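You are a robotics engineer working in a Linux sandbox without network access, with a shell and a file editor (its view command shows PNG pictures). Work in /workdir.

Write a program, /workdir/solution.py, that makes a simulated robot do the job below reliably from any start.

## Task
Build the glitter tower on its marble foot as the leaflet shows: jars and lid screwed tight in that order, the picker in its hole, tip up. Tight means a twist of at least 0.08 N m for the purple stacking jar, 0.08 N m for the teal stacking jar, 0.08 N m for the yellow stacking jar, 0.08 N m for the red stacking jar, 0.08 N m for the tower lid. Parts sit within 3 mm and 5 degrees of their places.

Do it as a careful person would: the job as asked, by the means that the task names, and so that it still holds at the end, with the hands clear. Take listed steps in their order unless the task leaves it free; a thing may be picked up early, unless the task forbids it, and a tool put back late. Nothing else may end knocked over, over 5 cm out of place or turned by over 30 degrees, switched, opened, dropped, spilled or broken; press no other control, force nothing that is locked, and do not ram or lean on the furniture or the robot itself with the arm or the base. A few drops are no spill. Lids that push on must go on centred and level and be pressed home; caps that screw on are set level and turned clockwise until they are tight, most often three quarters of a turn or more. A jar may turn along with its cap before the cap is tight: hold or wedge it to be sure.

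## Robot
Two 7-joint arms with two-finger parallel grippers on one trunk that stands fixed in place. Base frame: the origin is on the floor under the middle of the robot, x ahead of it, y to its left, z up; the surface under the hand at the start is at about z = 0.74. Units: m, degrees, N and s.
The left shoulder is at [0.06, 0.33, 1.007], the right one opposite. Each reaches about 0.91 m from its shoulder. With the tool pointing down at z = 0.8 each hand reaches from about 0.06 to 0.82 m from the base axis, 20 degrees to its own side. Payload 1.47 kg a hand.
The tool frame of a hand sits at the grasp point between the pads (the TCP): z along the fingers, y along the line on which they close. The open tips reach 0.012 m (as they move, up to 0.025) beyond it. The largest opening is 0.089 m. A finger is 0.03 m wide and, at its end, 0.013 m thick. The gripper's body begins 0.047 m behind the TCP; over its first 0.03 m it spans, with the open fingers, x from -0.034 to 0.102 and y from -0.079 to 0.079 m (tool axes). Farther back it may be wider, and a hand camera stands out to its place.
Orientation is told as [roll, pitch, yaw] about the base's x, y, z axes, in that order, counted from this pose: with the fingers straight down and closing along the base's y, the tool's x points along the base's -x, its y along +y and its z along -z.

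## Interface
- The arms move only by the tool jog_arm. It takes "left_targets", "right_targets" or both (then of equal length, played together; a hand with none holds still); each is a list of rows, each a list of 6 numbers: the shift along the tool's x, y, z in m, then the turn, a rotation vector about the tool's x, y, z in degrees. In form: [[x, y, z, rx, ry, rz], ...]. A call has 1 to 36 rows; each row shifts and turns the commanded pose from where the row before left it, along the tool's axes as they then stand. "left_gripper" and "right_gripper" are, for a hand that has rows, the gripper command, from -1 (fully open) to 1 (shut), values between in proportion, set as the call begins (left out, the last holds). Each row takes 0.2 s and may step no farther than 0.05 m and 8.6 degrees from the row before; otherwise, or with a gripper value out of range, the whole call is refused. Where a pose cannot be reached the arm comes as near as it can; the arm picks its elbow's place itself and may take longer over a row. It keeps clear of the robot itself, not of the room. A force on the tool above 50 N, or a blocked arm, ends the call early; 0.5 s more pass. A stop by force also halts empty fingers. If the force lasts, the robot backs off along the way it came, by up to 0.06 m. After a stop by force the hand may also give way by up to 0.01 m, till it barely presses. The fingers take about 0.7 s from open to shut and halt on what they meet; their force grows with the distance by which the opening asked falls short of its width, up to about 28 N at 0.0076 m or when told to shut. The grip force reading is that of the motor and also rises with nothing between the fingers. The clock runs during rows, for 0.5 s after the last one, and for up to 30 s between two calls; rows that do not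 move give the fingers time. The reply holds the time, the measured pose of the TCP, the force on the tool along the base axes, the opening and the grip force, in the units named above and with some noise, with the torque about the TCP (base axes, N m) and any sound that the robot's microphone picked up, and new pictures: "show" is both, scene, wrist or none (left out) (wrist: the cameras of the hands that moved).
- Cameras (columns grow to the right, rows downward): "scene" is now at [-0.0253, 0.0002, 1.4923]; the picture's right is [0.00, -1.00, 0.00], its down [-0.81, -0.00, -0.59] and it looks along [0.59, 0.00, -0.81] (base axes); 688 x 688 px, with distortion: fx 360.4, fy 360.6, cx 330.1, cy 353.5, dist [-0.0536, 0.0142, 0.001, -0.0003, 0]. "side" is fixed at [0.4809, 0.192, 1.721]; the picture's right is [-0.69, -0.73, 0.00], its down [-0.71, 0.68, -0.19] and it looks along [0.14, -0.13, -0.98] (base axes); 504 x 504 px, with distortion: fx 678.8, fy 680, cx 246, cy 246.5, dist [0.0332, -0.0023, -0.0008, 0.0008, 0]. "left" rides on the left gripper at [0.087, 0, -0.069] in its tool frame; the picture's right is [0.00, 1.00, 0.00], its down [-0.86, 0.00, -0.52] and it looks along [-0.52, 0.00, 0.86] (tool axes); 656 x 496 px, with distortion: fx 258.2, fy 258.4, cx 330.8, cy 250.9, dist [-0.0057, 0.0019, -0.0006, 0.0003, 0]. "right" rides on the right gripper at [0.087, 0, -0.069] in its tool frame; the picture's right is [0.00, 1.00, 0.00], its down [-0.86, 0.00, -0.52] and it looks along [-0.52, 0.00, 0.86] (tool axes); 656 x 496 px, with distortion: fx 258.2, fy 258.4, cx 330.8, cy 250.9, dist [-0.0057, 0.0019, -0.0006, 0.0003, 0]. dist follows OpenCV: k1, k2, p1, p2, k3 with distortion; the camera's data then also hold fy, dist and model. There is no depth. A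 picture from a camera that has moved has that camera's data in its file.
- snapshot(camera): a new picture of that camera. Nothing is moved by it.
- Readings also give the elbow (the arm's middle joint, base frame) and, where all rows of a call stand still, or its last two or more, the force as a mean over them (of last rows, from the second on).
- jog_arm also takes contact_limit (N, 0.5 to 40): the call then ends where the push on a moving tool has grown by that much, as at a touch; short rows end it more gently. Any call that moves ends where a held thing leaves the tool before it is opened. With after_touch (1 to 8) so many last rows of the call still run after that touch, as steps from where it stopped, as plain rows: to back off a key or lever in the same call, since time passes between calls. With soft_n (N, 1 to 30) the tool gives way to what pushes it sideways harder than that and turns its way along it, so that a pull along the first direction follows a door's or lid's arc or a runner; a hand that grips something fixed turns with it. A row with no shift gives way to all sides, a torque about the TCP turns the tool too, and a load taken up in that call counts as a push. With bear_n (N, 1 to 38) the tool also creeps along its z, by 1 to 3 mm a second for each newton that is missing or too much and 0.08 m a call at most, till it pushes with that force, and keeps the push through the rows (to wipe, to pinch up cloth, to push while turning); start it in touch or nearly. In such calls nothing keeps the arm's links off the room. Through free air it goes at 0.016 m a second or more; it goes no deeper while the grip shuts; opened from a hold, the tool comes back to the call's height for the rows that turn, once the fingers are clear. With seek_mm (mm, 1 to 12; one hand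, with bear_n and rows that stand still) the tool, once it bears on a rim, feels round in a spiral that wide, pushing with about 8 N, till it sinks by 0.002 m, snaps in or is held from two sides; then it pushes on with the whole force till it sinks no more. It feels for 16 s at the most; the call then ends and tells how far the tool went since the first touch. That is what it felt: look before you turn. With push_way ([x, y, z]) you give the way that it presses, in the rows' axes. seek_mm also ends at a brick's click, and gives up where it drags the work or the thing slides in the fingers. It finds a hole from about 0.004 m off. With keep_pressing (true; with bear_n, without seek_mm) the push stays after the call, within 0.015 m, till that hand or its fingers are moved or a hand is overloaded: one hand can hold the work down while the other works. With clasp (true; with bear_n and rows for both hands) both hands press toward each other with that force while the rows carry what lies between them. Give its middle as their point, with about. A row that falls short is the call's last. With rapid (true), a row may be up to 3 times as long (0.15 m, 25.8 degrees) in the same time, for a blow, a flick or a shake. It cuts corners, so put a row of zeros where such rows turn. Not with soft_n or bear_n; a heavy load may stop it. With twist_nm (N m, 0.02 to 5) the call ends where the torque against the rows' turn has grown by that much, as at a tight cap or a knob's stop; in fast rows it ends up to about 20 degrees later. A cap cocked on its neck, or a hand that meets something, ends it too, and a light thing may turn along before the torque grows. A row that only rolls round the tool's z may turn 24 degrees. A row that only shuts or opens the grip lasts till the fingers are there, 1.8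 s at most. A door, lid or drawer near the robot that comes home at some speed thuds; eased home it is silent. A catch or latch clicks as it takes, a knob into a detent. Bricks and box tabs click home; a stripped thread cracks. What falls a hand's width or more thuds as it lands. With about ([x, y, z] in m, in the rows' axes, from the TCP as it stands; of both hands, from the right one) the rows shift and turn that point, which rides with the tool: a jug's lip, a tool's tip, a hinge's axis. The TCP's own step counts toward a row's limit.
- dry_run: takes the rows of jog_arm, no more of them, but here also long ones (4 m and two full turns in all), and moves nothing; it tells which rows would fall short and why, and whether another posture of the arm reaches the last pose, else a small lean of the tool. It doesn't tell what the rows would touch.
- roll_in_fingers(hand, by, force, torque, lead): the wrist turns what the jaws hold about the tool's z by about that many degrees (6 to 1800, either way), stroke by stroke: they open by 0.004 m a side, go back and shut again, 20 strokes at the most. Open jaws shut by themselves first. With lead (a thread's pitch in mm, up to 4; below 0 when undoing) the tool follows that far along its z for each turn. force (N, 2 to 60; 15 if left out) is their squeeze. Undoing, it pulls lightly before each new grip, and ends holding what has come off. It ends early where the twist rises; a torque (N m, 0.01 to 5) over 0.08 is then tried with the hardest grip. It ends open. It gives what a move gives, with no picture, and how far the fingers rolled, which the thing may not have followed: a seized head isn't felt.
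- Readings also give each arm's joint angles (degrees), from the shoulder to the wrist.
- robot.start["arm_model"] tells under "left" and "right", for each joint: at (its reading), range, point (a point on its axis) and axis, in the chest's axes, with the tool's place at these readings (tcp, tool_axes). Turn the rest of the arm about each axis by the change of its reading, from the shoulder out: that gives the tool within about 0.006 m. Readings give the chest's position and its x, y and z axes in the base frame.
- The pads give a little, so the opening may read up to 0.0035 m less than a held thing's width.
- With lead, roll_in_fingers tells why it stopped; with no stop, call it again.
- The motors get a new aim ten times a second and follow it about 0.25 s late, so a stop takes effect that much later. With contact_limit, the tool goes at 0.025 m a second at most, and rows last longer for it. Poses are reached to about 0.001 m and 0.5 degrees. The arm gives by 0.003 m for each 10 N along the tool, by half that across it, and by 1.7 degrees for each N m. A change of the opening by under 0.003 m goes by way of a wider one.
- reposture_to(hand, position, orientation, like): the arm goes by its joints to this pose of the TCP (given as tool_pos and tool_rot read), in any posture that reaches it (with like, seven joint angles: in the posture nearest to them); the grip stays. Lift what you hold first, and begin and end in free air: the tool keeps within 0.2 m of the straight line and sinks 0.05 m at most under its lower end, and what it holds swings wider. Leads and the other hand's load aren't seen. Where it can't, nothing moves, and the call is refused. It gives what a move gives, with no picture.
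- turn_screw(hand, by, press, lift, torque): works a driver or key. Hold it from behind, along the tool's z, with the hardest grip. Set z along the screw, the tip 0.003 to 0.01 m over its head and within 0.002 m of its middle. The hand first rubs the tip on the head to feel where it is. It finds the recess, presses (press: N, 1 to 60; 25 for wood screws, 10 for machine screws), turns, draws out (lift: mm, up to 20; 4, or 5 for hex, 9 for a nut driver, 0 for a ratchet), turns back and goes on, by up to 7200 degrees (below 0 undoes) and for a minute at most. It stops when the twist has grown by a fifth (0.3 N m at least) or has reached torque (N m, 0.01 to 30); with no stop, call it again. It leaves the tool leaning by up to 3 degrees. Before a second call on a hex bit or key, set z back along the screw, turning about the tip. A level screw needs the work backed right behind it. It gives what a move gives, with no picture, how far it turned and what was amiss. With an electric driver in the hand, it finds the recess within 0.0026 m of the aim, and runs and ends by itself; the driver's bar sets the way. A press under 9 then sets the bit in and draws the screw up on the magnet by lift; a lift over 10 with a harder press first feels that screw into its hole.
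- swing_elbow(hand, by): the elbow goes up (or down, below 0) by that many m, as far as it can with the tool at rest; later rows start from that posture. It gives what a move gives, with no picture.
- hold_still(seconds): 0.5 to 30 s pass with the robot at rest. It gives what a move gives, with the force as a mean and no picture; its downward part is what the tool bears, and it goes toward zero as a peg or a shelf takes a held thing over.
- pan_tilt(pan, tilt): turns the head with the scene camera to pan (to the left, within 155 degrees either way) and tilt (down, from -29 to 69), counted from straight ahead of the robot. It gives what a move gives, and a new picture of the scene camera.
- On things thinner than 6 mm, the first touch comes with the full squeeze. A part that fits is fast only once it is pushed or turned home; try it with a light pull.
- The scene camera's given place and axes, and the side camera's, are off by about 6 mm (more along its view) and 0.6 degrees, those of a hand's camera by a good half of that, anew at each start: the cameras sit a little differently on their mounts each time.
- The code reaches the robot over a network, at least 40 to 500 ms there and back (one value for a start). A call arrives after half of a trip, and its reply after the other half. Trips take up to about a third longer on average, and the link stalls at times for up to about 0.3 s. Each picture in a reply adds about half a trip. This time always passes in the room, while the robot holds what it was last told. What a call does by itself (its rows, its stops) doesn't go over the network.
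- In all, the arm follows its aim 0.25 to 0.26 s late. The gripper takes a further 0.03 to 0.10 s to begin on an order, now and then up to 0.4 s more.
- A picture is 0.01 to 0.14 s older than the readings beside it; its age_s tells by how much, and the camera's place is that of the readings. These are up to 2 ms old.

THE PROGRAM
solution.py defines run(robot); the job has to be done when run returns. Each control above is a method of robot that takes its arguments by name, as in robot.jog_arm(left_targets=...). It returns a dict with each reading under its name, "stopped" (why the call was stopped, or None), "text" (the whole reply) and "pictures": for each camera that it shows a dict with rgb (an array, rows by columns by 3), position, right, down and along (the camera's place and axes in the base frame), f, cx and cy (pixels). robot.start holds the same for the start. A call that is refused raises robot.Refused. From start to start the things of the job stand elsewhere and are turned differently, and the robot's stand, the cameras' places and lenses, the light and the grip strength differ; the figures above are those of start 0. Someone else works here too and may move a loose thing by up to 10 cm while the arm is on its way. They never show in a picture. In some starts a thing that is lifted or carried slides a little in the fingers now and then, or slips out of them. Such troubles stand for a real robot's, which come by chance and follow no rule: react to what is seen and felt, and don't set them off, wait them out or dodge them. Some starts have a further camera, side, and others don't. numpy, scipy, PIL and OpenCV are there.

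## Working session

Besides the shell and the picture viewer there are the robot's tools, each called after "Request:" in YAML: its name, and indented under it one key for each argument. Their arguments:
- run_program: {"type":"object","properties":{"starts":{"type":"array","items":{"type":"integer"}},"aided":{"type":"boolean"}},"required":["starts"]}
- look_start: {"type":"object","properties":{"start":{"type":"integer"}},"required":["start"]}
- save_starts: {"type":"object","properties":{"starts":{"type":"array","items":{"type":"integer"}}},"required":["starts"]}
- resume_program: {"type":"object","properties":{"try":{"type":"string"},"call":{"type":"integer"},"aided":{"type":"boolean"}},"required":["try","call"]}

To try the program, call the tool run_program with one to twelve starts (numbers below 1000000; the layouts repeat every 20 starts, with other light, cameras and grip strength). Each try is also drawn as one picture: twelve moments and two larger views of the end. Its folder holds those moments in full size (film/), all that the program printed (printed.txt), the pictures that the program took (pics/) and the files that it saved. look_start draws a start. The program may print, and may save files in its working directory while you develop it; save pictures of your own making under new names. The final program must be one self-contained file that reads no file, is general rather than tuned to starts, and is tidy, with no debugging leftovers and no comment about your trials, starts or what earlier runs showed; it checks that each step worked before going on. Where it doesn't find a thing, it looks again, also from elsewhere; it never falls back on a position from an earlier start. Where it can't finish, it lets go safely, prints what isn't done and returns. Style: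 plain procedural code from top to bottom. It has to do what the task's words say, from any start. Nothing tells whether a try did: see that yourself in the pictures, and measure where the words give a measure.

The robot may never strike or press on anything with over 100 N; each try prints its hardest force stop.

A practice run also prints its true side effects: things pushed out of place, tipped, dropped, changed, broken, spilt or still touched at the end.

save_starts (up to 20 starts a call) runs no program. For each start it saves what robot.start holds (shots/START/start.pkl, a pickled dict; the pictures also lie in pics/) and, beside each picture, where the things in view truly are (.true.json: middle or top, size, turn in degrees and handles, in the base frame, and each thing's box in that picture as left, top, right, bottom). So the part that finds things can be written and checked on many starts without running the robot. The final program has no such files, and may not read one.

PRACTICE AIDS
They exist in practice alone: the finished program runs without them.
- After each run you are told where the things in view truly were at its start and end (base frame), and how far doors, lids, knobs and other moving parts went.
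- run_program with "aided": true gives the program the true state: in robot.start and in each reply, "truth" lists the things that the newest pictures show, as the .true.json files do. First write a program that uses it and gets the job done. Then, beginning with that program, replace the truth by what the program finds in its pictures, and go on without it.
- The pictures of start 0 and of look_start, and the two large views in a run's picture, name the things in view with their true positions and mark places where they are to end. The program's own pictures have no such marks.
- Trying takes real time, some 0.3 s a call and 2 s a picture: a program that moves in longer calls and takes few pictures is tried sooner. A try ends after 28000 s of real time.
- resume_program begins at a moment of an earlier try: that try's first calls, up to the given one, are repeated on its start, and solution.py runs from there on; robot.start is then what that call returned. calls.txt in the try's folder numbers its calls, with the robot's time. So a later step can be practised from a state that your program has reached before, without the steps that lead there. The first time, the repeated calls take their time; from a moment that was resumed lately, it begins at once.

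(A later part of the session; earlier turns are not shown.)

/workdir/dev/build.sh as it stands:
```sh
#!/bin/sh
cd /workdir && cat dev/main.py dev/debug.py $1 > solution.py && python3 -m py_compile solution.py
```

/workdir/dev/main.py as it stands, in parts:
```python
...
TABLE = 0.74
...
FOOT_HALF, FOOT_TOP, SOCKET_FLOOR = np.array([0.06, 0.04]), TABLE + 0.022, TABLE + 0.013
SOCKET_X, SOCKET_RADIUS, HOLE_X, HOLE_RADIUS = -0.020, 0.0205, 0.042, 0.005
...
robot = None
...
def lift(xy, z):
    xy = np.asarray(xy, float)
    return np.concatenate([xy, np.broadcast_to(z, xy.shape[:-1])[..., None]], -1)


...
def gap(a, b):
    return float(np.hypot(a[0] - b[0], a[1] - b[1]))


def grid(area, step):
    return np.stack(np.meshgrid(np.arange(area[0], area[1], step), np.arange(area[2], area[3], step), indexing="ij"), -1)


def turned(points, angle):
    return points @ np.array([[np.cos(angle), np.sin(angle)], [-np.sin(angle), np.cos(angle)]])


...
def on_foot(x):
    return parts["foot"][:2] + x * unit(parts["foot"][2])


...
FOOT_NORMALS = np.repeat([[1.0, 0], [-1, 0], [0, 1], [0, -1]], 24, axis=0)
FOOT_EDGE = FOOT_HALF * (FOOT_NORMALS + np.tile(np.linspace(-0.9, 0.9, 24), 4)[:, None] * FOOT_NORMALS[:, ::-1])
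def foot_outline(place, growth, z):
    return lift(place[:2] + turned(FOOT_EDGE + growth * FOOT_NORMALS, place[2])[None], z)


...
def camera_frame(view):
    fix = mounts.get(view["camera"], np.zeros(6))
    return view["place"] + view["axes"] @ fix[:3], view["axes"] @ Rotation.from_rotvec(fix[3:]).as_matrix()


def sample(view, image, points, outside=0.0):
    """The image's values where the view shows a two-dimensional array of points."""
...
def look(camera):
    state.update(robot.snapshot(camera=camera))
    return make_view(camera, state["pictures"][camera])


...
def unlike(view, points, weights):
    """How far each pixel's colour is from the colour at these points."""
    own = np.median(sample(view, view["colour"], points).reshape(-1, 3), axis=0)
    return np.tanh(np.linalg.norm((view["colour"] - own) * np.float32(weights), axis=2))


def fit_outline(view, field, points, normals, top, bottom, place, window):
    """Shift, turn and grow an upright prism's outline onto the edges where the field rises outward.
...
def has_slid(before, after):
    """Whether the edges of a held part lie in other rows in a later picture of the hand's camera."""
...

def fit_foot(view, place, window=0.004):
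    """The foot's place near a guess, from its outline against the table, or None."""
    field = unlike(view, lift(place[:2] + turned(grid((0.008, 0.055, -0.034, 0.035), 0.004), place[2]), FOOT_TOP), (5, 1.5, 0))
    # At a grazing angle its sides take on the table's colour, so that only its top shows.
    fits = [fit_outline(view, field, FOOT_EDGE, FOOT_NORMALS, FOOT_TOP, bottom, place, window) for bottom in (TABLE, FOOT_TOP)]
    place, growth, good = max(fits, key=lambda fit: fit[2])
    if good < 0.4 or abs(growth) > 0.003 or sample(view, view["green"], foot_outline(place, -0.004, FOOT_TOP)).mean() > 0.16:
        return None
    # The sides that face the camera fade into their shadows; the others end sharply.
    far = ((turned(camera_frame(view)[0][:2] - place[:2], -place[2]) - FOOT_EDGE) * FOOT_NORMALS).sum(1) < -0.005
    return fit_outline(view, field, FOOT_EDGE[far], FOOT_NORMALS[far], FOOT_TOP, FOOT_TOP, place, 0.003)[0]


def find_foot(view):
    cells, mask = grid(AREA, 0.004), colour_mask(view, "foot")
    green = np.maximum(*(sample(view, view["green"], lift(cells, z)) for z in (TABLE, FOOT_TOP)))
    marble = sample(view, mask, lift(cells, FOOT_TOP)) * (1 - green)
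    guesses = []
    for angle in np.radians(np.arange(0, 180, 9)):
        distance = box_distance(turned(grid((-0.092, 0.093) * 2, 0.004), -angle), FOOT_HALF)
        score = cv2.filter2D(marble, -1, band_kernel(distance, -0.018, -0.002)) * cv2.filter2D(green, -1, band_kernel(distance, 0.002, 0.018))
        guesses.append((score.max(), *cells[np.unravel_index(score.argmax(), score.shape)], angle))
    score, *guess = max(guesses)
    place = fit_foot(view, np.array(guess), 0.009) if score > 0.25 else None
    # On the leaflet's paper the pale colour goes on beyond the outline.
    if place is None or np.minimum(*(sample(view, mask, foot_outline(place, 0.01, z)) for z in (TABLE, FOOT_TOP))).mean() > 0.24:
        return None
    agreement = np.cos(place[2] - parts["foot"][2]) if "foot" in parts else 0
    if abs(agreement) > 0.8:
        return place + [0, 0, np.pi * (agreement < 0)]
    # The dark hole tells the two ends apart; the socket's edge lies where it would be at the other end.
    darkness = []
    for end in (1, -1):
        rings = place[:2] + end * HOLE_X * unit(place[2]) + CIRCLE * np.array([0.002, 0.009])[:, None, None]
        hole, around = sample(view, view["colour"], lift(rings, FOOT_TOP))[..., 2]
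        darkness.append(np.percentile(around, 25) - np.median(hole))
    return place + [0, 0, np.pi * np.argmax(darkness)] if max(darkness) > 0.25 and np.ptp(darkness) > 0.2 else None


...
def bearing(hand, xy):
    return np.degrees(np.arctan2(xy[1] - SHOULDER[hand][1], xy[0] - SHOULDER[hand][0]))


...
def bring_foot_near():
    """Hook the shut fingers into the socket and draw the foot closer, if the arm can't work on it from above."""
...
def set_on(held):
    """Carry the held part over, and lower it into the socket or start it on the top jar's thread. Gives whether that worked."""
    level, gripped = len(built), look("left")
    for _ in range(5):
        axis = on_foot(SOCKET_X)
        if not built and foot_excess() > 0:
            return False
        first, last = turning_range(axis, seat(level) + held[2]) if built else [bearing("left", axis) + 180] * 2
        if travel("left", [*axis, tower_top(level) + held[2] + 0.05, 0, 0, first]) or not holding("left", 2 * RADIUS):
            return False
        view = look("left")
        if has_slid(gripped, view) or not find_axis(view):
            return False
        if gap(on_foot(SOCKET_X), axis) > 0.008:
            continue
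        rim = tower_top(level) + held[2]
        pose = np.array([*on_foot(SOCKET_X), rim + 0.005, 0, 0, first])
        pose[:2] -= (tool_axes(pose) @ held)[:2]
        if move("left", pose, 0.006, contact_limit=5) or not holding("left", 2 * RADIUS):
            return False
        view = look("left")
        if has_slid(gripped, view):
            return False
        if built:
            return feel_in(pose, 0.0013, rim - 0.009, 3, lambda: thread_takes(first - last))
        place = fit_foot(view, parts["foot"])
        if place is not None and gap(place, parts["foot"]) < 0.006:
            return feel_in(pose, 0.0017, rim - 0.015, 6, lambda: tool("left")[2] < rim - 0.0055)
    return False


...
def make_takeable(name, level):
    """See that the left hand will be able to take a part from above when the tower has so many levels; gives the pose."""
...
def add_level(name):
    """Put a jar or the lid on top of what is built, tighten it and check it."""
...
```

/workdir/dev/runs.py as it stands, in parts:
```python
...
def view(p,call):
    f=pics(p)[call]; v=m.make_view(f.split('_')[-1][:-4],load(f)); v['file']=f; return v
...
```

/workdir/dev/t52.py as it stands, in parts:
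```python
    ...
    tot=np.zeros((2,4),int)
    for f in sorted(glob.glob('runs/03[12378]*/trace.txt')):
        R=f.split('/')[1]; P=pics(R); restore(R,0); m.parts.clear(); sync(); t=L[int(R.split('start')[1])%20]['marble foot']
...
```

```bash
cd /workdir; cp dev/main_v8.py dev/main.py; python3 - <<'E'
s=open('dev/main.py').read()
a=s[s.index('def fit_foot('):s.index('def find_foot(')]
b='''def fit_foot(view, guess, window=0.004):
    """The foot's place near a guess, from its outline against the table, or None."""
    field = unlike(view, lift(guess[:2] + turned(grid((0.008, 0.055, -0.034, 0.035), 0.004), guess[2]), FOOT_TOP), (5, 1.5, 0))
    for bottom in (TABLE, FOOT_TOP):  # at a grazing angle its sides take on the table's colour, and only its top shows
        place, growth, good = fit_outline(view, field, FOOT_EDGE, FOOT_NORMALS, FOOT_TOP, bottom, guess, window)
        if good >= 0.4 and abs(growth) <= 0.003 and sample(view, view["green"], foot_outline(place, -0.004, FOOT_TOP)).mean() <= 0.16:
            # The sides that face the camera fade into their shadows; the others end sharply.
            far = ((turned(camera_frame(view)[0][:2] - place[:2], -place[2]) - FOOT_EDGE) * FOOT_NORMALS).sum(1) < -0.005
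            return fit_outline(view, field, FOOT_EDGE[far], FOOT_NORMALS[far], FOOT_TOP, FOOT_TOP, place, 0.003)[0]
    return None


'''
open('dev/main.py','w').write(s.replace(a,b))
t=open('dev/t52.py').read().replace("sorted(glob.glob('runs/03[12378]*/trace.txt'))","sorted(glob.glob('runs/03[378]*/trace.txt'))"); open('dev/t52.py','w').write(t)
E
export OMP_NUM_THREADS=1 OPENBLAS_NUM_THREADS=1; python3 dev/t52.py a > /tmp/o0 & python3 dev/t52.py b > /tmp/o1; wait; cat /tmp/o0 /tmp/o1
```

```text
031_start60 76 0.009 0.54 0.54 [nan nan]
038_start3004 107 0.009 0.34 0.44 [nan 0.6]
[0.34 0.42 0.48 0.67] [0.44 0.48 0.51 0.67]
none ok wrong-angle elsewhere [[150, 174, 0, 0], [150, 174, 0, 0]]
```

```bash
cd /workdir; python3 - <<'E'
s=open('dev/main.py').read()
def rep(a,b):
    global s
    assert s.count(a)==1,a; s=s.replace(a,b)
rep('''    level, gripped = len(built), look("left")
    for _ in range(5):
''','''    level, gripped = len(built), look("left")
    for turn in (180, 215, 145, 250, 110):
''')
rep('''if built else [bearing("left", axis) + 180] * 2''','''if built else [bearing("left", axis) + turn] * 2''')
rep('''        if has_slid(gripped, view) or not find_axis(view):
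            return False
        if gap(on_foot(SOCKET_X), axis) > 0.008:
            continue
''','''        if has_slid(gripped, view):
            return False
        if not find_axis(view) or gap(on_foot(SOCKET_X), axis) > 0.008:
            continue
''')
open('dev/main.py','w').write(s)
E
cat > dev/x6.py <<'E'

# ---- experiment: the first looks at the socket fail
_fa = find_axis; _n = [0]
def find_axis(view):
    _n[0] += 1
    return False if _n[0] <= 1 + int(robot.start['left_tool_pos'][0] * 1e4) % 4 else _fa(view)
def build():
    bring_foot_near(); make_takeable('black', 0); add_level('black')
    print('looks', _n[0])
E
sh dev/build.sh dev/x6.py && echo ok
```

```text
ok
```

Request:
run_program:
  starts: [4,11,12,18,10]
  aided: true

```text
start 4: the program ran to its end; ended at 167 s after 94 calls; force stops 0; side effects: none; picture: runs/039_start4/film.png
truly, at the start (base frame, m): marble foot middle [0.734, 0.197, 0.751], turned -152.0 degrees; black stacking jar middle [0.789, 0.077, 0.756], turned -141.0 degrees; gem picker middle [0.58, -0.048, 0.758], turned -135.0 degrees; purple stacking jar middle [0.572, 0.215, 0.756], turned 116.0 degrees; teal stacking jar middle [0.597, -0.173, 0.756], turned 71.0 degrees; yellow stacking jar middle [0.67, 0.058, 0.756], turned 129.0 degrees; red stacking jar middle [0.724, -0.099, 0.756], turned 73.0 degrees; tower lid middle [0.832, 0.264, 0.747], turned -105.0 degrees; picker rest middle [0.573, -0.041, 0.749], turned -135.0 degrees
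truly, at the end (base frame, m): marble foot middle [0.71, 0.263, 0.751], turned -147.0 degrees; black stacking jar middle [0.726, 0.274, 0.769], turned 168.0 degrees; gem picker middle [0.58, -0.048, 0.758], turned -135.0 degrees; purple stacking jar middle [0.572, 0.215, 0.756], turned 116.0 degrees; teal stacking jar middle [0.597, -0.173, 0.756], turned 71.0 degrees; yellow stacking jar middle [0.67, 0.058, 0.756], turned 129.0 degrees; red stacking jar middle [0.724, -0.099, 0.756], turned 73.0 degrees; tower lid middle [0.832, 0.264, 0.747], turned -105.0 degrees
truly, parts that move: light switch rocker turns from -7 (shut) to 7 (open) degrees: 7 at the start, 7 to 7 on the way, 7 at the end
looks 6
Done: the tower is screwed together and the picker stands in its hole.
cpu 144 27 built 1

start 11: the program ran to its end; ended at 122 s after 74 calls; force stops 0; side effects: none; picture: runs/039_start11/film.png
truly, at the start (base frame, m): marble foot middle [0.667, 0.06, 0.751], turned -5.0 degrees; black stacking jar middle [0.541, 0.131, 0.756], turned -50.0 degrees; gem picker middle [0.563, -0.094, 0.758], turned -138.0 degrees; purple stacking jar middle [0.565, 0.237, 0.756], turned -140.0 degrees; teal stacking jar middle [0.432, 0.014, 0.756], turned 136.0 degrees; yellow stacking jar middle [0.616, -0.044, 0.756], turned -31.0 degrees; red stacking jar middle [0.485, 0.179, 0.756], turned -8.0 degrees; tower lid middle [0.68, 0.252, 0.747], turned 87.0 degrees; picker rest middle [0.557, -0.087, 0.749], turned -138.0 degrees; glitter tower leaflet middle [0.819, -0.113, 0.873], turned -134.0 degrees
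truly, at the end (base frame, m): marble foot middle [0.649, 0.067, 0.751], turned -8.0 degrees; black stacking jar middle [0.63, 0.069, 0.769], turned 23.0 degrees; gem picker middle [0.563, -0.094, 0.758], turned -138.0 degrees; purple stacking jar middle [0.565, 0.237, 0.756], turned -140.0 degrees; teal stacking jar middle [0.432, 0.014, 0.756], turned 136.0 degrees; yellow stacking jar middle [0.616, -0.044, 0.756], turned -31.0 degrees; red stacking jar middle [0.485, 0.179, 0.756], turned -8.0 degrees; tower lid middle [0.68, 0.252, 0.747], turned 87.0 degrees
looks 5
Done: the tower is screwed together and the picker stands in its hole.
cpu 125 22 built 1

start 12: the program ran to its end; ended at 101 s after 59 calls; force stops 0; side effects: none; picture: runs/039_start12/film.png
truly, at the start (base frame, m): marble foot middle [0.659, 0.269, 0.751], turned 163.0 degrees; black stacking jar middle [0.708, 0.114, 0.756], turned 130.0 degrees; gem picker middle [0.595, -0.075, 0.758], turned -135.0 degrees; purple stacking jar middle [0.769, 0.018, 0.756], turned -25.0 degrees; teal stacking jar middle [0.579, -0.177, 0.756], turned 86.0 degrees; yellow stacking jar middle [0.562, 0.197, 0.756], turned 62.0 degrees; red stacking jar middle [0.502, 0.055, 0.756], turned 31.0 degrees; tower lid middle [0.87, 0.19, 0.747], turned -30.0 degrees; picker rest middle [0.588, -0.068, 0.749], turned -135.0 degrees; light switch rocker middle [0.695, -0.483, 1.193], turned to 7.0 degrees (shut -7.0, open 7.0)
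truly, at the end (base frame, m): marble foot middle [0.659, 0.269, 0.751], turned 163.0 degrees; black stacking jar middle [0.678, 0.263, 0.769], turned -143.0 degrees; gem picker middle [0.595, -0.075, 0.758], turned -135.0 degrees; purple stacking jar middle [0.769, 0.018, 0.756], turned -25.0 degrees; teal stacking jar middle [0.579, -0.177, 0.756], turned 86.0 degrees; yellow stacking jar middle [0.562, 0.197, 0.756], turned 62.0 degrees; red stacking jar middle [0.502, 0.055, 0.756], turned 31.0 degrees; tower lid middle [0.87, 0.19, 0.747], turned -30.0 degrees
truly, parts that move: light switch rocker turns from -7 (shut) to 7 (open) degrees: 7 at the start, 7 to 7 on the way, 7 at the end
looks 5
Done: the tower is screwed together and the picker stands in its hole.
cpu 104 19 built 1

start 18: the program ran to its end; ended at 130 s after 78 calls; force stops 0; side effects: none; picture: runs/039_start18/film.png
truly, at the start (base frame, m): marble foot middle [0.488, 0.048, 0.751], turned -104.0 degrees; black stacking jar middle [0.561, -0.216, 0.756], turned 43.0 degrees; gem picker middle [0.38, -0.123, 0.758], turned -120.0 degrees; purple stacking jar middle [0.556, -0.088, 0.756], turned 67.0 degrees; teal stacking jar middle [0.617, 0.132, 0.756], turned 117.0 degrees; yellow stacking jar middle [0.611, -0.038, 0.756], turned 168.0 degrees; red stacking jar middle [0.814, 0.152, 0.756], turned -57.0 degrees; tower lid middle [0.597, 0.219, 0.747], turned -158.0 degrees; picker rest middle [0.372, -0.118, 0.749], turned -120.0 degrees; glitter tower leaflet middle [0.856, -0.189, 0.873], turned -127.0 degrees
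truly, at the end (base frame, m): marble foot middle [0.488, 0.048, 0.751], turned -104.0 degrees; black stacking jar middle [0.493, 0.066, 0.769], turned 55.0 degrees; gem picker middle [0.38, -0.123, 0.758], turned -120.0 degrees; purple stacking jar middle [0.556, -0.088, 0.756], turned 67.0 degrees; teal stacking jar middle [0.617, 0.132, 0.756], turned 117.0 degrees; yellow stacking jar middle [0.611, -0.038, 0.756], turned 168.0 degrees; red stacking jar middle [0.814, 0.152, 0.756], turned -57.0 degrees; tower lid middle [0.597, 0.219, 0.747], turned -158.0 degrees
looks 4
Done: the tower is screwed together and the picker stands in its hole.
cpu 129 24 built 1

start 10: the program ran to its end; ended at 103 s after 62 calls; force stops 0; side effects: none; picture: runs/039_start10/film.png
truly, at the start (base frame, m): marble foot middle [0.683, 0.142, 0.751], turned -57.0 degrees; black stacking jar middle [0.505, 0.151, 0.756], turned 120.0 degrees; gem picker middle [0.581, 0.028, 0.758], turned -168.0 degrees; purple stacking jar middle [0.819, 0.264, 0.756], turned -176.0 degrees; teal stacking jar middle [0.761, 0.21, 0.756], turned 67.0 degrees; yellow stacking jar middle [0.704, 0.397, 0.756], turned -49.0 degrees; red stacking jar middle [0.62, 0.29, 0.756], turned 111.0 degrees; tower lid middle [0.716, 0.273, 0.747], turned -138.0 degrees; picker rest middle [0.579, 0.037, 0.749], turned -168.0 degrees
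truly, at the end (base frame, m): marble foot middle [0.683, 0.142, 0.751], turned -57.0 degrees; black stacking jar middle [0.673, 0.159, 0.769], turned 97.0 degrees; gem picker middle [0.581, 0.028, 0.758], turned -168.0 degrees; purple stacking jar middle [0.819, 0.264, 0.756], turned -176.0 degrees; teal stacking jar middle [0.761, 0.21, 0.756], turned 67.0 degrees; yellow stacking jar middle [0.704, 0.397, 0.756], turned -49.0 degrees; red stacking jar middle [0.62, 0.29, 0.756], turned 111.0 degrees; tower lid middle [0.716, 0.273, 0.747], turned -138.0 degrees
looks 4
Done: the tower is screwed together and the picker stands in its hole.
cpu 104 18 built 1
```

```bash
cd /workdir; grep -n "TRUE marble\|contact_limit': 25\|> bring_foot\|< bring_foot\|> set_on\|< set_on\|> feel_in" runs/039_start4/trace.txt | sed -E 's/ q\[[^]]*\]//' | cut -c1-200; awk '/#3[0-4] /' runs/039_start4/trace.txt | grep "jog_\|repo" | sed -E 's/ q\[[^]]*\]//' | cut -c1-170
```

```text
16:  15.8 #7      TRUE marble foot [0.734, 0.197, 0.751] 0 -152.0
146:  49.6 #30 > bring_foot_near
153:  69.4 #34      TRUE marble foot [0.714, 0.252, 0.751] 0 -146.0
165:  77.9 #37        TRUE marble foot [0.71, 0.263, 0.751] 0 -147.0
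181:  85.6 #43 < bring_foot_near None
217: 115.7 #57   > bring_foot_near
218: 115.7 #57   < bring_foot_near None
235: 127.6 #65   > set_on [-0.0007 0.0000 0.0348]
285: 152.8 #87     > feel_in [0.7263 0.2733 0.8018 0.0000 0.0000 105] 0.0017 0.7818 6 <function set_on.<locals>.<lambda> at 0x7fa7ca99bd80>
288: 157.4 #88   < set_on True
  49.6 #31   jog_ l n6 [0.5955,0.0812,0.8904] r[-0.2,-0.1,155.1] F[-0.1,-0.5,-0.1] T[0.02,-0.01,0.0] w0.0888 g0.1 
  66.1 #32   jog_ l n7 [0.753,0.2075,0.8493] r[0.0,20.0,169.9] F[0.4,-0.2,-0.2] T[-0.02,0.01,-0.03] w0.0001 g20.5 {'left_gripper': 1.0}
  68.3 #33   jog_ l n2 [0.753,0.2068,0.8093] r[0.0,20.2,169.8] F[-0.5,0.1,0.9] T[-0.02,0.03,0.0] w0.0001 g20.6 
```

```bash
cd /workdir && cp dev/main.py solution.py && python -c "import ast;ast.parse(open('solution.py').read());print('ok')" && wc -l solution.py && sed -n 1,420p solution.py
```

```text
ok
1436 solution.py
"""Build the glitter tower: black jar into the foot's socket, four jars and the lid screwed on, picker tip up in its hole.

Poses are [x, y, z, roll, pitch, yaw] in the base frame (m, degrees). A part's place is [x, y, angle in radians].
"""
from itertools import combinations, product

import cv2
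import numpy as np
from scipy import ndimage
from scipy.optimize import least_squares
from scipy.spatial.transform import Rotation

# ---------------------------------------------------------------- the things of the job
TABLE = 0.74
AREA = (0.2, 1.1, -0.5, 0.6)
SEARCH_SPOTS = [(0.55, 0.08), (0.68, 0.28), (0.5, -0.12), (0.68, 0.05), (0.45, 0.3)]
STACK = ["black", "purple", "teal", "yellow", "red", "lid"]
RADIUS, GLITTER_RADIUS, JAR_HEIGHT, LID_HEIGHT, NECK = 0.020, 0.014, 0.032, 0.014, 0.0058
FOOT_HALF, FOOT_TOP, SOCKET_FLOOR = np.array([0.06, 0.04]), TABLE + 0.022, TABLE + 0.013
SOCKET_X, SOCKET_RADIUS, HOLE_X, HOLE_RADIUS = -0.020, 0.0205, 0.042, 0.005
SHAFT, PICKER_RADIUS = 0.088, 0.0045
PICKER_HEIGHTS = (TABLE + PICKER_RADIUS + 0.014, TABLE + PICKER_RADIUS)  # on its rest, on the table
THREAD_TURN, THREAD_DEPTH = 530, 0.0046
TIGHT = 0.11  # N m, with a margin over the 0.08 that is asked
# rings of the surface: radius, height above the middle, normal (outward, upward), width, 1 where it has the part's colour
JAR_RINGS = np.array([[5, -12, 0, -1, 10, 0], [13, -13, 0, -1, 6, 0], [18, -16, 0, -1, 4, 0], [20, -14, 1, 0, 4, 0], [20, -10, 1, 0, 4, 0],
                      [20, -5.5, 1, 0, 5, 1], [20, 0, 1, 0, 5.5, 1], [20, 5, 1, 0, 5, 1], [20, 9, 1, 0, 2.5, 0], [17, 13, 1, 0, 6, 0],
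                      [15.5, 16, 0, 1, 3, 0], [10.5, 15, 0, 1, 7, 1], [4, 15, 0, 1, 7, 1]])
LID_RINGS = np.array([[6, -7, 0, -1, 12, 1], [16, -7, 0, -1, 8, 1], [20, -5, 1, 0, 4.5, 1], [20, 0, 1, 0, 5, 1], [20, 5, 1, 0, 4.5, 1],
                      [16, 7, 0, 1, 8, 1], [6, 7, 0, 1, 12, 1]])
# hue and its tolerance (degrees), least and greatest saturation
HUES = {"purple": (58, 24, 0.35, 9), "teal": (182, 24, 0.3, 9), "yellow": (-81, 14, 0.5, 9),
        "red": (3, 14, 0.6, 9), "lid": (19, 20, 0.2, 0.7), "picker": (-38, 31, 0.28, 9)}

# ---------------------------------------------------------------- the robot
SHOULDER = {"left": np.array([0.06, 0.33, 1.007]), "right": np.array([0.06, -0.33, 1.007])}
SIDE = {"left": 1, "right": -1}
FULL_OPENING, JAR_OPENING, PICKER_OPENING = 0.089, 0.058, 0.03
PITCH_RANGE = (-30, 60)  # beyond it the hand's camera or the wrist would touch the table
CARRY_HEIGHT = TABLE + 0.08  # a held part just clears the loose ones
STROKE_START = 135  # the last joint's angle where a clockwise stroke begins
PARK = {"left": [0.25, 0.45, 1.08, 0, 0, 200], "right": [0.22, -0.45, 1.08, 0, 0, -200]}
STILL = [[0.0] * 6]
PROBES = np.array([[0, 0], [1, 0], [-1, 0], [0, 1], [0, -1], [2, 0], [-2, 0]])

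robot = None
state = {}       # the newest readings
parts = {}       # name -> place, of the foot and of all that still lies loose
built = []       # what stands on the foot, from the bottom up
aims = {}        # hand -> its commanded pose, and how unsure that is
mounts = {}      # camera -> correction of its given place and axes
fumbles = []     # poses at which a grip has failed
table_rgb = {}   # camera -> the table's colour as that camera shows it
maps = {}        # "table": where bare table has been seen; "top": the whole table top; "room": distance to anything unknown


class Stuck(Exception):
    """A step failed in every way that was tried."""


# ---------------------------------------------------------------- small geometry
def unit(angle):
    return np.stack([np.cos(angle), np.sin(angle)], -1)


def lift(xy, z):
    xy = np.asarray(xy, float)
    return np.concatenate([xy, np.broadcast_to(z, xy.shape[:-1])[..., None]], -1)


def wrap(degrees):
    return (degrees + 180) % 360 - 180


def ramp(value, zero, one):
    return np.clip((value - zero) / (one - zero), 0, 1)


def gap(a, b):
    return float(np.hypot(a[0] - b[0], a[1] - b[1]))


def grid(area, step):
    return np.stack(np.meshgrid(np.arange(area[0], area[1], step), np.arange(area[2], area[3], step), indexing="ij"), -1)


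def turned(points, angle):
    return points @ np.array([[np.cos(angle), np.sin(angle)], [-np.sin(angle), np.cos(angle)]])


def box_distance(points, half):
    beyond = np.abs(points) - half
    return np.linalg.norm(np.maximum(beyond, 0), axis=-1) + np.minimum(beyond.max(-1), 0)


def on_foot(x):
    return parts["foot"][:2] + x * unit(parts["foot"][2])


def seat(level):
    return SOCKET_FLOOR + level * (JAR_HEIGHT - NECK)


def height(name):
    return LID_HEIGHT if name == "lid" else JAR_HEIGHT


def extent(name, cosine):
    """How far a jar or the lid reaches from its middle in a direction with this cosine to its axis."""
    return height(name) / 2 * np.abs(cosine) + RADIUS * np.sqrt(np.maximum(1 - cosine ** 2, 0))


def circle_about(axes, circle):
    """For each of the unit vectors, a unit circle's points in the plane across it."""
    side = np.cross(axes, [0.6, 0.7, 0.1])
    side /= np.linalg.norm(side, axis=1, keepdims=True)
    return circle @ np.stack([side, np.cross(axes, side)], 1)


def face_radius(name):
    return {"lid": RADIUS - 0.001, "bottom": RADIUS}.get(name, GLITTER_RADIUS)


def tower_top(count):
    return seat(count - 1) + height(STACK[count - 1]) if count else FOOT_TOP


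CIRCLE = unit(np.arange(48) * np.pi / 24)
FOOT_NORMALS = np.repeat([[1.0, 0], [-1, 0], [0, 1], [0, -1]], 24, axis=0)
FOOT_EDGE = FOOT_HALF * (FOOT_NORMALS + np.tile(np.linspace(-0.9, 0.9, 24), 4)[:, None] * FOOT_NORMALS[:, ::-1])


def foot_outline(place, growth, z):
    return lift(place[:2] + turned(FOOT_EDGE + growth * FOOT_NORMALS, place[2])[None], z)


# ---------------------------------------------------------------- pictures
def camera_frame(view):
    fix = mounts.get(view["camera"], np.zeros(6))
    return view["place"] + view["axes"] @ fix[:3], view["axes"] @ Rotation.from_rotvec(fix[3:]).as_matrix()


def sample(view, image, points, outside=0.0):
    """The image's values where the view shows a two-dimensional array of points."""
    place, axes = camera_frame(view)
    local = (points - place) @ axes
    depth = np.maximum(local[..., 2], 1e-3)
    x, y = local[..., 0] / depth, local[..., 1] / depth
    r2 = x * x + y * y
    k1, k2, p1, p2, k3 = view["dist"]
    gain = 1 + r2 * (k1 + r2 * (k2 + r2 * k3))
    u = view["f"] * (x * gain + 2 * p1 * x * y + p2 * (r2 + 2 * x * x)) + view["cx"] - 0.5
    v = view["fy"] * (y * gain + 2 * p2 * x * y + p1 * (r2 + 2 * y * y)) + view["cy"] - 0.5
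    u, v = (np.where(r2 < 3, w, -9).astype(np.float32) for w in (u, v))
    return cv2.remap(image, u, v, cv2.INTER_LINEAR, borderValue=(outside,) * 3)


def make_view(camera, picture):
    """A picture with its camera data and its colours, counted from the table's green so that light and cast drop out."""
    rgb = np.asarray(picture["rgb"], np.float32)
    if camera != "scene":
        rgb = rgb[:int(0.85 * len(rgb))]  # the gripper's body fills the rest
    view = {"camera": camera, "place": np.array(picture["position"], float),
            "axes": np.array([picture["right"], picture["down"], picture["along"]], float).T,
            "f": picture["f"], "fy": picture.get("fy", picture["f"]), "cx": picture["cx"], "cy": picture["cy"],
            "dist": picture.get("dist", [0] * 5)}
    smooth = cv2.GaussianBlur(rgb, (0, 0), 0.8) + 4
    if camera not in table_rgb:
        seen = sample(view, smooth, lift(grid((0.42, 0.75, -0.12, 0.25), 0.004), TABLE)).reshape(-1, 3)
        seen = seen[seen.min(1) > 30]
        tint = np.log(seen[:, [0, 2]] / seen[:, [1]])
        votes = cv2.GaussianBlur(np.histogram2d(*tint.T, 60, [[-0.6, 0.6]] * 2)[0], (0, 0), 1)
        peak = np.array(np.unravel_index(votes.argmax(), votes.shape)) * 0.02 - 0.59
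        table_rgb[camera] = np.median(seen[np.linalg.norm(tint - peak, axis=1) < 0.06], axis=0)
    log = np.log(smooth / table_rgb[camera])
    red, blue, light = log[..., 0] - log[..., 1], log[..., 2] - log[..., 1], log.mean(2)
    view["colour"] = np.dstack([red, blue, light])
    view["hue"], view["saturation"] = np.degrees(np.arctan2(blue - 0.15, red - 0.12)), np.hypot(red - 0.12, blue - 0.15)
    view["green"] = ramp(red, 0.11, 0.05) * ramp(np.hypot(red, 0.6 * blue), 0.16, 0.10) * ramp(light, -1.2, -0.9)
    view["white"] = ((rgb + 4) / table_rgb[camera] * np.float32([0.887, 1, 0.861])).min(2)
    return view


def look(camera):
    state.update(robot.snapshot(camera=camera))
    return make_view(camera, state["pictures"][camera])


def colour_mask(view, name, shiny=False):
    """How well each pixel has a part's colour. Where it may shine, black is allowed to look grey."""
    light, saturation = view["colour"][..., 2], view["saturation"]
    if name == "black":
        return ramp(saturation, 0.35, 0.2) * np.maximum(ramp(light, -0.45, -0.75), shiny * ramp(saturation, 0.16, 0.1))
    if name in ("foot", "bottom"):
        return ramp(light, -1.0, -0.7) * ramp(saturation, 0.25, 0.15) * (1 - view["green"])
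    hue, tolerance, low, high = HUES[name]
    return (ramp(np.abs(wrap(view["hue"] - hue)), 1.2 * tolerance, 0.8 * tolerance)
            * ramp(saturation, 0.8 * low, 1.2 * low) * ramp(saturation, 1.1 * high, 0.9 * high))


def unlike(view, points, weights):
    """How far each pixel's colour is from the colour at these points."""
    own = np.median(sample(view, view["colour"], points).reshape(-1, 3), axis=0)
    return np.tanh(np.linalg.norm((view["colour"] - own) * np.float32(weights), axis=2))


def fit_outline(view, field, points, normals, top, bottom, place, window):
    """Shift, turn and grow an upright prism's outline onto the edges where the field rises outward.

    Gives the place, the growth and the share of the outline that lies on an edge.
    """
    place, growth = np.array(place, float), 0.0
    eye = camera_frame(view)[0]
    pixel = np.linalg.norm(eye - lift(place[:2], top)) / view["f"]
    for span in np.maximum([window, window / 2, 0, 0], 2.5 * pixel):
        arm, out = turned(points, place[2]), turned(normals, place[2])
        at = place[:2] + arm + growth * out
        z = np.where(((eye[:2] - at) * out).sum(1) > 0, bottom, top)
        steps = np.arange(-span - pixel, span + pixel, pixel / 4)
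        profile = sample(view, field, lift(at[:, None] + steps[:, None] * out[:, None], z[:, None]), np.nan)
        slope = np.nan_to_num(cv2.Sobel(cv2.GaussianBlur(profile, (0, 1), 2.0), cv2.CV_32F, 1, 0, ksize=1))
        best = slope[:, 2:-2].argmax(1) + 2
        before, peak, after = (slope[np.arange(len(at)), best + k] for k in (-1, 0, 1))
        found = steps[best] + np.clip(0.5 * (before - after) / np.minimum(before - 2 * peak + after, -1e-9), -1, 1) * pixel / 4
        sharp = (peak > max(0.3 * np.percentile(peak, 70), 0.004)) & (best > 2) & (best < len(steps) - 3)
        design = np.column_stack([out, arm[:, 0] * out[:, 1] - arm[:, 1] * out[:, 0], np.ones(len(at))])
        change = np.zeros(4)
        for scale in np.geomspace(span, 0.5 * pixel, 6):
            weight = sharp / (1 + ((found - design @ change) / scale) ** 2) ** 2
            change = np.linalg.solve(design.T @ (design * weight[:, None]) + np.diag([1e-3, 1e-3, 1e-6, 1]),
                                     design.T @ (weight * found) - [0, 0, 0, growth])
        place, growth = place + change[:3], growth + change[3]
    return place, growth, np.mean(sharp & (np.abs(found - design @ change) < max(0.7 * pixel, 0.0005)))


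def hollow(view, xy, z):
    """Whether the lid's face at this height is its underside, where a dark recess lies within the rim."""
    recess, rim = sample(view, view["colour"], lift(xy[:2] + CIRCLE * np.array([0.0135, 0.018])[:, None, None], z))[..., 2]
    return np.percentile(rim - recess, 60) > 0.35


def fit_round(view, name, xy, base, share=0.7):
    """The place of an upright jar (by its glitter), the lid or an upturned jar's "bottom" near xy, standing at this height; or None."""
    top, radius = base + height(name) - 0.0005, face_radius(name)
    face = CIRCLE * radius * np.array([0.3, 0.7])[:, None, None]
    if name == "lid":  # its top edge is rounded off, and its bottom edge blends into its shadow
        field, edges = unlike(view, lift(xy[:2] + face, top), (2.5, 2.5, 0)), (top - 0.0015, base - 0.001)
    elif name == "bottom":  # the white goes on down its side
        field, edges = unlike(view, lift(xy[:2] + face, top), (5, 1.5, 0.7)), (top - 0.0005, top - 0.008)
    else:  # the lit wall of the neck must not outshine the rim
        rim = sample(view, view["white"], lift(xy[:2] + CIRCLE * np.linspace(0.011, 0.019, 9)[:, None, None], top)).max(0)
        field, edges = np.minimum(view["white"], np.median(rim)), (top, top)
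    place, growth, good = fit_outline(view, field, CIRCLE * radius, CIRCLE, *edges, [*xy[:2], 0], 0.004)
    coloured = sample(view, colour_mask(view, name, True), lift(place[:2] + face, top)).mean()
    fits = min(good, coloured) >= share and abs(growth) < 0.0016 and not (name == "lid" and hollow(view, place, top))
    return place if fits else None


def has_slid(before, after):
    """Whether the edges of a held part lie in other rows in a later picture of the hand's camera."""
    column, first, last = round(before["cx"]), round(before["cy"] + 0.07 * before["fy"]), round(before["cy"] + 0.44 * before["fy"])
    strips = (view["colour"][:, column - 17:column + 18].mean(1) * np.float32([3, 1.5, 0.7]) for view in (before, after))
    old, new = (np.sqrt(np.linalg.norm(np.gradient(strip, axis=0), axis=1)) for strip in strips)
    match = cv2.matchTemplate(new[first - 25:last + 25], old[first:last], cv2.TM_CCOEFF_NORMED)
    return abs(match.argmax() - 25) > 2


def band_kernel(distance, inner, outer):
    kernel = ((distance >= inner) & (distance <= outer)).astype(np.float32)
    return kernel / kernel.sum()


def find_round(view, name, base=TABLE, expected=None):
    """The place of an upright jar or lid that stands at this height, where it is expected or else anywhere; or None."""
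    place = None if expected is None else fit_round(view, name, expected, base, 0.6)
    if place is not None:
        return place
    cells = grid(AREA, 0.002)
    mask = sample(view, colour_mask(view, name), lift(cells, base + height(name)))
    distance = np.linalg.norm(grid((-0.026, 0.027) * 2, 0.002), axis=-1) - face_radius(name)
    score = cv2.filter2D(mask, -1, band_kernel(distance, -1, -0.002) - 0.8 * band_kernel(distance, 0.001, 0.004))
    peaks = np.argwhere((score == cv2.dilate(score, np.ones((9, 9)))) & (score > 0.4))
    for peak in sorted(map(tuple, peaks), key=lambda p: -score[p])[:5]:
        place = fit_round(view, name, cells[peak], base)
        # The leaflet's drawings have no table around them.
        if place is not None and (base > TABLE or sample(view, view["green"], lift(place[:2] + CIRCLE[None] * 0.03, TABLE)).mean() > 0.45):
            return place
    return None


def fit_foot(view, guess, window=0.004):
    """The foot's place near a guess, from its outline against the table, or None."""
    field = unlike(view, lift(guess[:2] + turned(grid((0.008, 0.055, -0.034, 0.035), 0.004), guess[2]), FOOT_TOP), (5, 1.5, 0))
    for bottom in (TABLE, FOOT_TOP):  # at a grazing angle its sides take on the table's colour, and only its top shows
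        place, growth, good = fit_outline(view, field, FOOT_EDGE, FOOT_NORMALS, FOOT_TOP, bottom, guess, window)
        if good >= 0.4 and abs(growth) <= 0.003 and sample(view, view["green"], foot_outline(place, -0.004, FOOT_TOP)).mean() <= 0.16:
            # The sides that face the camera fade into their shadows; the others end sharply.
            far = ((turned(camera_frame(view)[0][:2] - place[:2], -place[2]) - FOOT_EDGE) * FOOT_NORMALS).sum(1) < -0.005
            return fit_outline(view, field, FOOT_EDGE[far], FOOT_NORMALS[far], FOOT_TOP, FOOT_TOP, place, 0.003)[0]
    return None


def find_foot(view):
    cells, mask = grid(AREA, 0.004), colour_mask(view, "foot")
    green = np.maximum(*(sample(view, view["green"], lift(cells, z)) for z in (TABLE, FOOT_TOP)))
    marble = sample(view, mask, lift(cells, FOOT_TOP)) * (1 - green)
    guesses = []
    for angle in np.radians(np.arange(0, 180, 9)):
        distance = box_distance(turned(grid((-0.092, 0.093) * 2, 0.004), -angle), FOOT_HALF)
        score = cv2.filter2D(marble, -1, band_kernel(distance, -0.018, -0.002)) * cv2.filter2D(green, -1, band_kernel(distance, 0.002, 0.018))
        guesses.append((score.max(), *cells[np.unravel_index(score.argmax(), score.shape)], angle))
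    score, *guess = max(guesses)
    place = fit_foot(view, np.array(guess), 0.009) if score > 0.25 else None
    # On the leaflet's paper the pale colour goes on beyond the outline.
    if place is None or np.minimum(*(sample(view, mask, foot_outline(place, 0.01, z)) for z in (TABLE, FOOT_TOP))).mean() > 0.24:
        return None
    agreement = np.cos(place[2] - parts["foot"][2]) if "foot" in parts else 0
    if abs(agreement) > 0.8:
        return place + [0, 0, np.pi * (agreement < 0)]
    # The dark hole tells the two ends apart; the socket's edge lies where it would be at the other end.
    darkness = []
    for end in (1, -1):
        rings = place[:2] + end * HOLE_X * unit(place[2]) + CIRCLE * np.array([0.002, 0.009])[:, None, None]
        hole, around = sample(view, view["colour"], lift(rings, FOOT_TOP))[..., 2]
        darkness.append(np.percentile(around, 25) - np.median(hole))
    return place + [0, 0, np.pi * np.argmax(darkness)] if max(darkness) > 0.25 and np.ptp(darkness) > 0.2 else None


def find_socket(view):
    """The socket's middle, from the lower edge of its bevel if that shows, else from the foot's place."""
    z, guess = FOOT_TOP - 0.0015, on_foot(SOCKET_X)
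    place, growth, good = fit_outline(view, np.exp(view["colour"][..., 2]), SOCKET_RADIUS * CIRCLE, CIRCLE, z, z, [*guess, 0], 0.004)
    return place[:2] if good > 0.45 and abs(growth) < 0.001 else guess


def find_hole(view):
    """The small hole, which lies at a known distance from the tower's axis, or None."""
    axis, light = on_foot(SOCKET_X), np.ascontiguousarray(view["colour"][..., 2])
    guesses = axis + (HOLE_X - SOCKET_X) * unit(parts["foot"][2] + np.radians(np.arange(-60, 61, 1.5)))
    inside, around = (sample(view, light, lift(guesses[:, None] + radius * CIRCLE, FOOT_TOP)) for radius in (0.002, 0.009))
    darkness = np.percentile(around, 25, axis=1) - inside.mean(1)
    place, growth, good = fit_outline(view, np.exp(light), HOLE_RADIUS * CIRCLE, CIRCLE, FOOT_TOP, FOOT_TOP, [*guesses[darkness.argmax()], 0], 0.003)
    fits = darkness.max() > 0.3 and good > 0.6 and abs(growth) < 0.0015 and abs(gap(place, axis) - (HOLE_X - SOCKET_X)) < 0.007
    return place[:2] if fits else None


def find_picker(view, z):
    """The place of a picker that lies level at this height, off the foot: its butt, the direction to its tip and the height; or None."""
    cells, mask = grid(AREA, 0.001), colour_mask(view, "picker")
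    _, labels, stats, _ = cv2.connectedComponentsWithStats((sample(view, mask, lift(cells, z)) > 0.5).astype(np.uint8))
    steps, from_butt = np.arange(-100, 100) * 0.001, np.arange(-14, 104) * 0.001
    on_table, on_shaft = from_butt < 0, (from_butt >= 0) & (from_butt < SHAFT)
    for label in np.flatnonzero((stats[:, cv2.CC_STAT_AREA] > 300) & (stats[:, cv2.CC_STAT_AREA] < 2400)):
        points = cells[labels == label]
        middle = points.mean(0)
        _, spread, (along, across) = np.linalg.svd(points - middle, full_matrices=False)
        if (spread[0] < 3.5 * spread[1] or sample(view, view["green"], lift(middle + CIRCLE[None] * 0.05, z)).mean() < 0.5
                or built and part_distance("foot", parts["foot"], points).min() < -0.002):
            continue
        # Along the line there must be table, then the orange shaft, then the pale tip.
        fits = []
        for way in (along, -along):
            strip = lift(middle + steps[:, None] * way + np.linspace(-0.003, 0.003, 5)[:, None, None] * across, z)
            orange, green = sample(view, mask, strip).max(0), sample(view, view["green"], strip, 0.5)[2]
            misses = (np.correlate(1 - orange, on_shaft) + np.correlate(orange, ~on_shaft)
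                      + 0.5 * (np.correlate(1 - green, on_table) + np.correlate(green, ~on_table)))
            fits.append((misses.min(), *(middle + (steps[misses.argmin()] - from_butt[0]) * way), np.arctan2(way[1], way[0]), z))
        best, other = sorted(fits)
        if best[0] < min(18, other[0] - 5):
            return np.array(best[1:])
    return None


def find(view, name, picker_height=PICKER_HEIGHTS[0]):
    """A part's place in a view, or None. A sighting far from where the part is known to be doesn't count."""
    if name in STACK:
        place = find_round(view, name, TABLE, parts.get(name))
    elif name == "foot":
        place = find_foot(view)
    else:
        place = find_picker(view, parts[name][3] if name in parts else picker_height)
    return None if place is None or name in parts and gap(place, parts[name]) > 0.14 else place


def band_mask(view, name):
    """Where a view shows small patches of a part's colour, also as pale as it looks at a grazing angle."""
    mask = colour_mask(view, name)
    if name in STACK[1:-1]:
        hue, tolerance, low, _ = HUES[name]
        mask = ramp(np.abs(wrap(view["hue"] - hue)), 1.7 * tolerance, 1.2 * tolerance) * ramp(view["saturation"], 0.17, 0.5 * low + 0.05)
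    mask = mask * (1 - view["green"])
    _, labels, stats, _ = cv2.connectedComponentsWithStats((mask > 0.3).astype(np.uint8))
    return mask * (stats[labels, cv2.CC_STAT_AREA] < 4000)


def behind_tower(view, points):
    """Whether the tower hides each of the points in a view."""
    rays, axis = camera_frame(view)[0] - points, on_foot(SOCKET_X)
    share = np.clip(((axis - points[..., :2]) * rays[..., :2]).sum(-1) / ((rays[..., :2] ** 2).sum(-1) + 1e-9), 0, 1)
    nearest = points + share[..., None] * rays
    return (np.linalg.norm(nearest[..., :2] - axis, axis=-1) < RADIUS + 0.002) & (nearest[..., 2] < tower_top(len(built)) + 0.02)


def likely_spots(views, name):
    """Where the views show a part's colour on something that is on the table and is no other part; the likeliest first."""
    cells = lift(MAP, TABLE + RADIUS)
    solid = np.min([sample(view, 1 - view["green"], cells, 1.0) for view in views], axis=0) * cv2.erode(maps["top"], np.ones((5, 5)))
    solid *= maps["room"] > -0.025
    for other in set(parts) & set(STACK):
        solid *= part_distance(other, parts[other], MAP) > 0.01
    if built:
        solid *= ~np.all([behind_tower(view, cells) for view in views], axis=0)
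    seen = np.median([cv2.GaussianBlur(sample(view, band_mask(view, name), cells), (0, 0), 3) for view in views], axis=0)
    seen *= cv2.GaussianBlur(solid, (0, 0), 2)
    peaks = np.argwhere((seen == cv2.dilate(seen, np.ones((9, 9)))) & (seen > 0.002))
    return [cells[peak] for peak in sorted(map(tuple, peaks), key=lambda peak: -seen[peak])]


def fit_fallen(views, masks, name, guess):
    """How well the views show a jar or the lid lying in any way near a point; its middle; and the direction to its top."""
```

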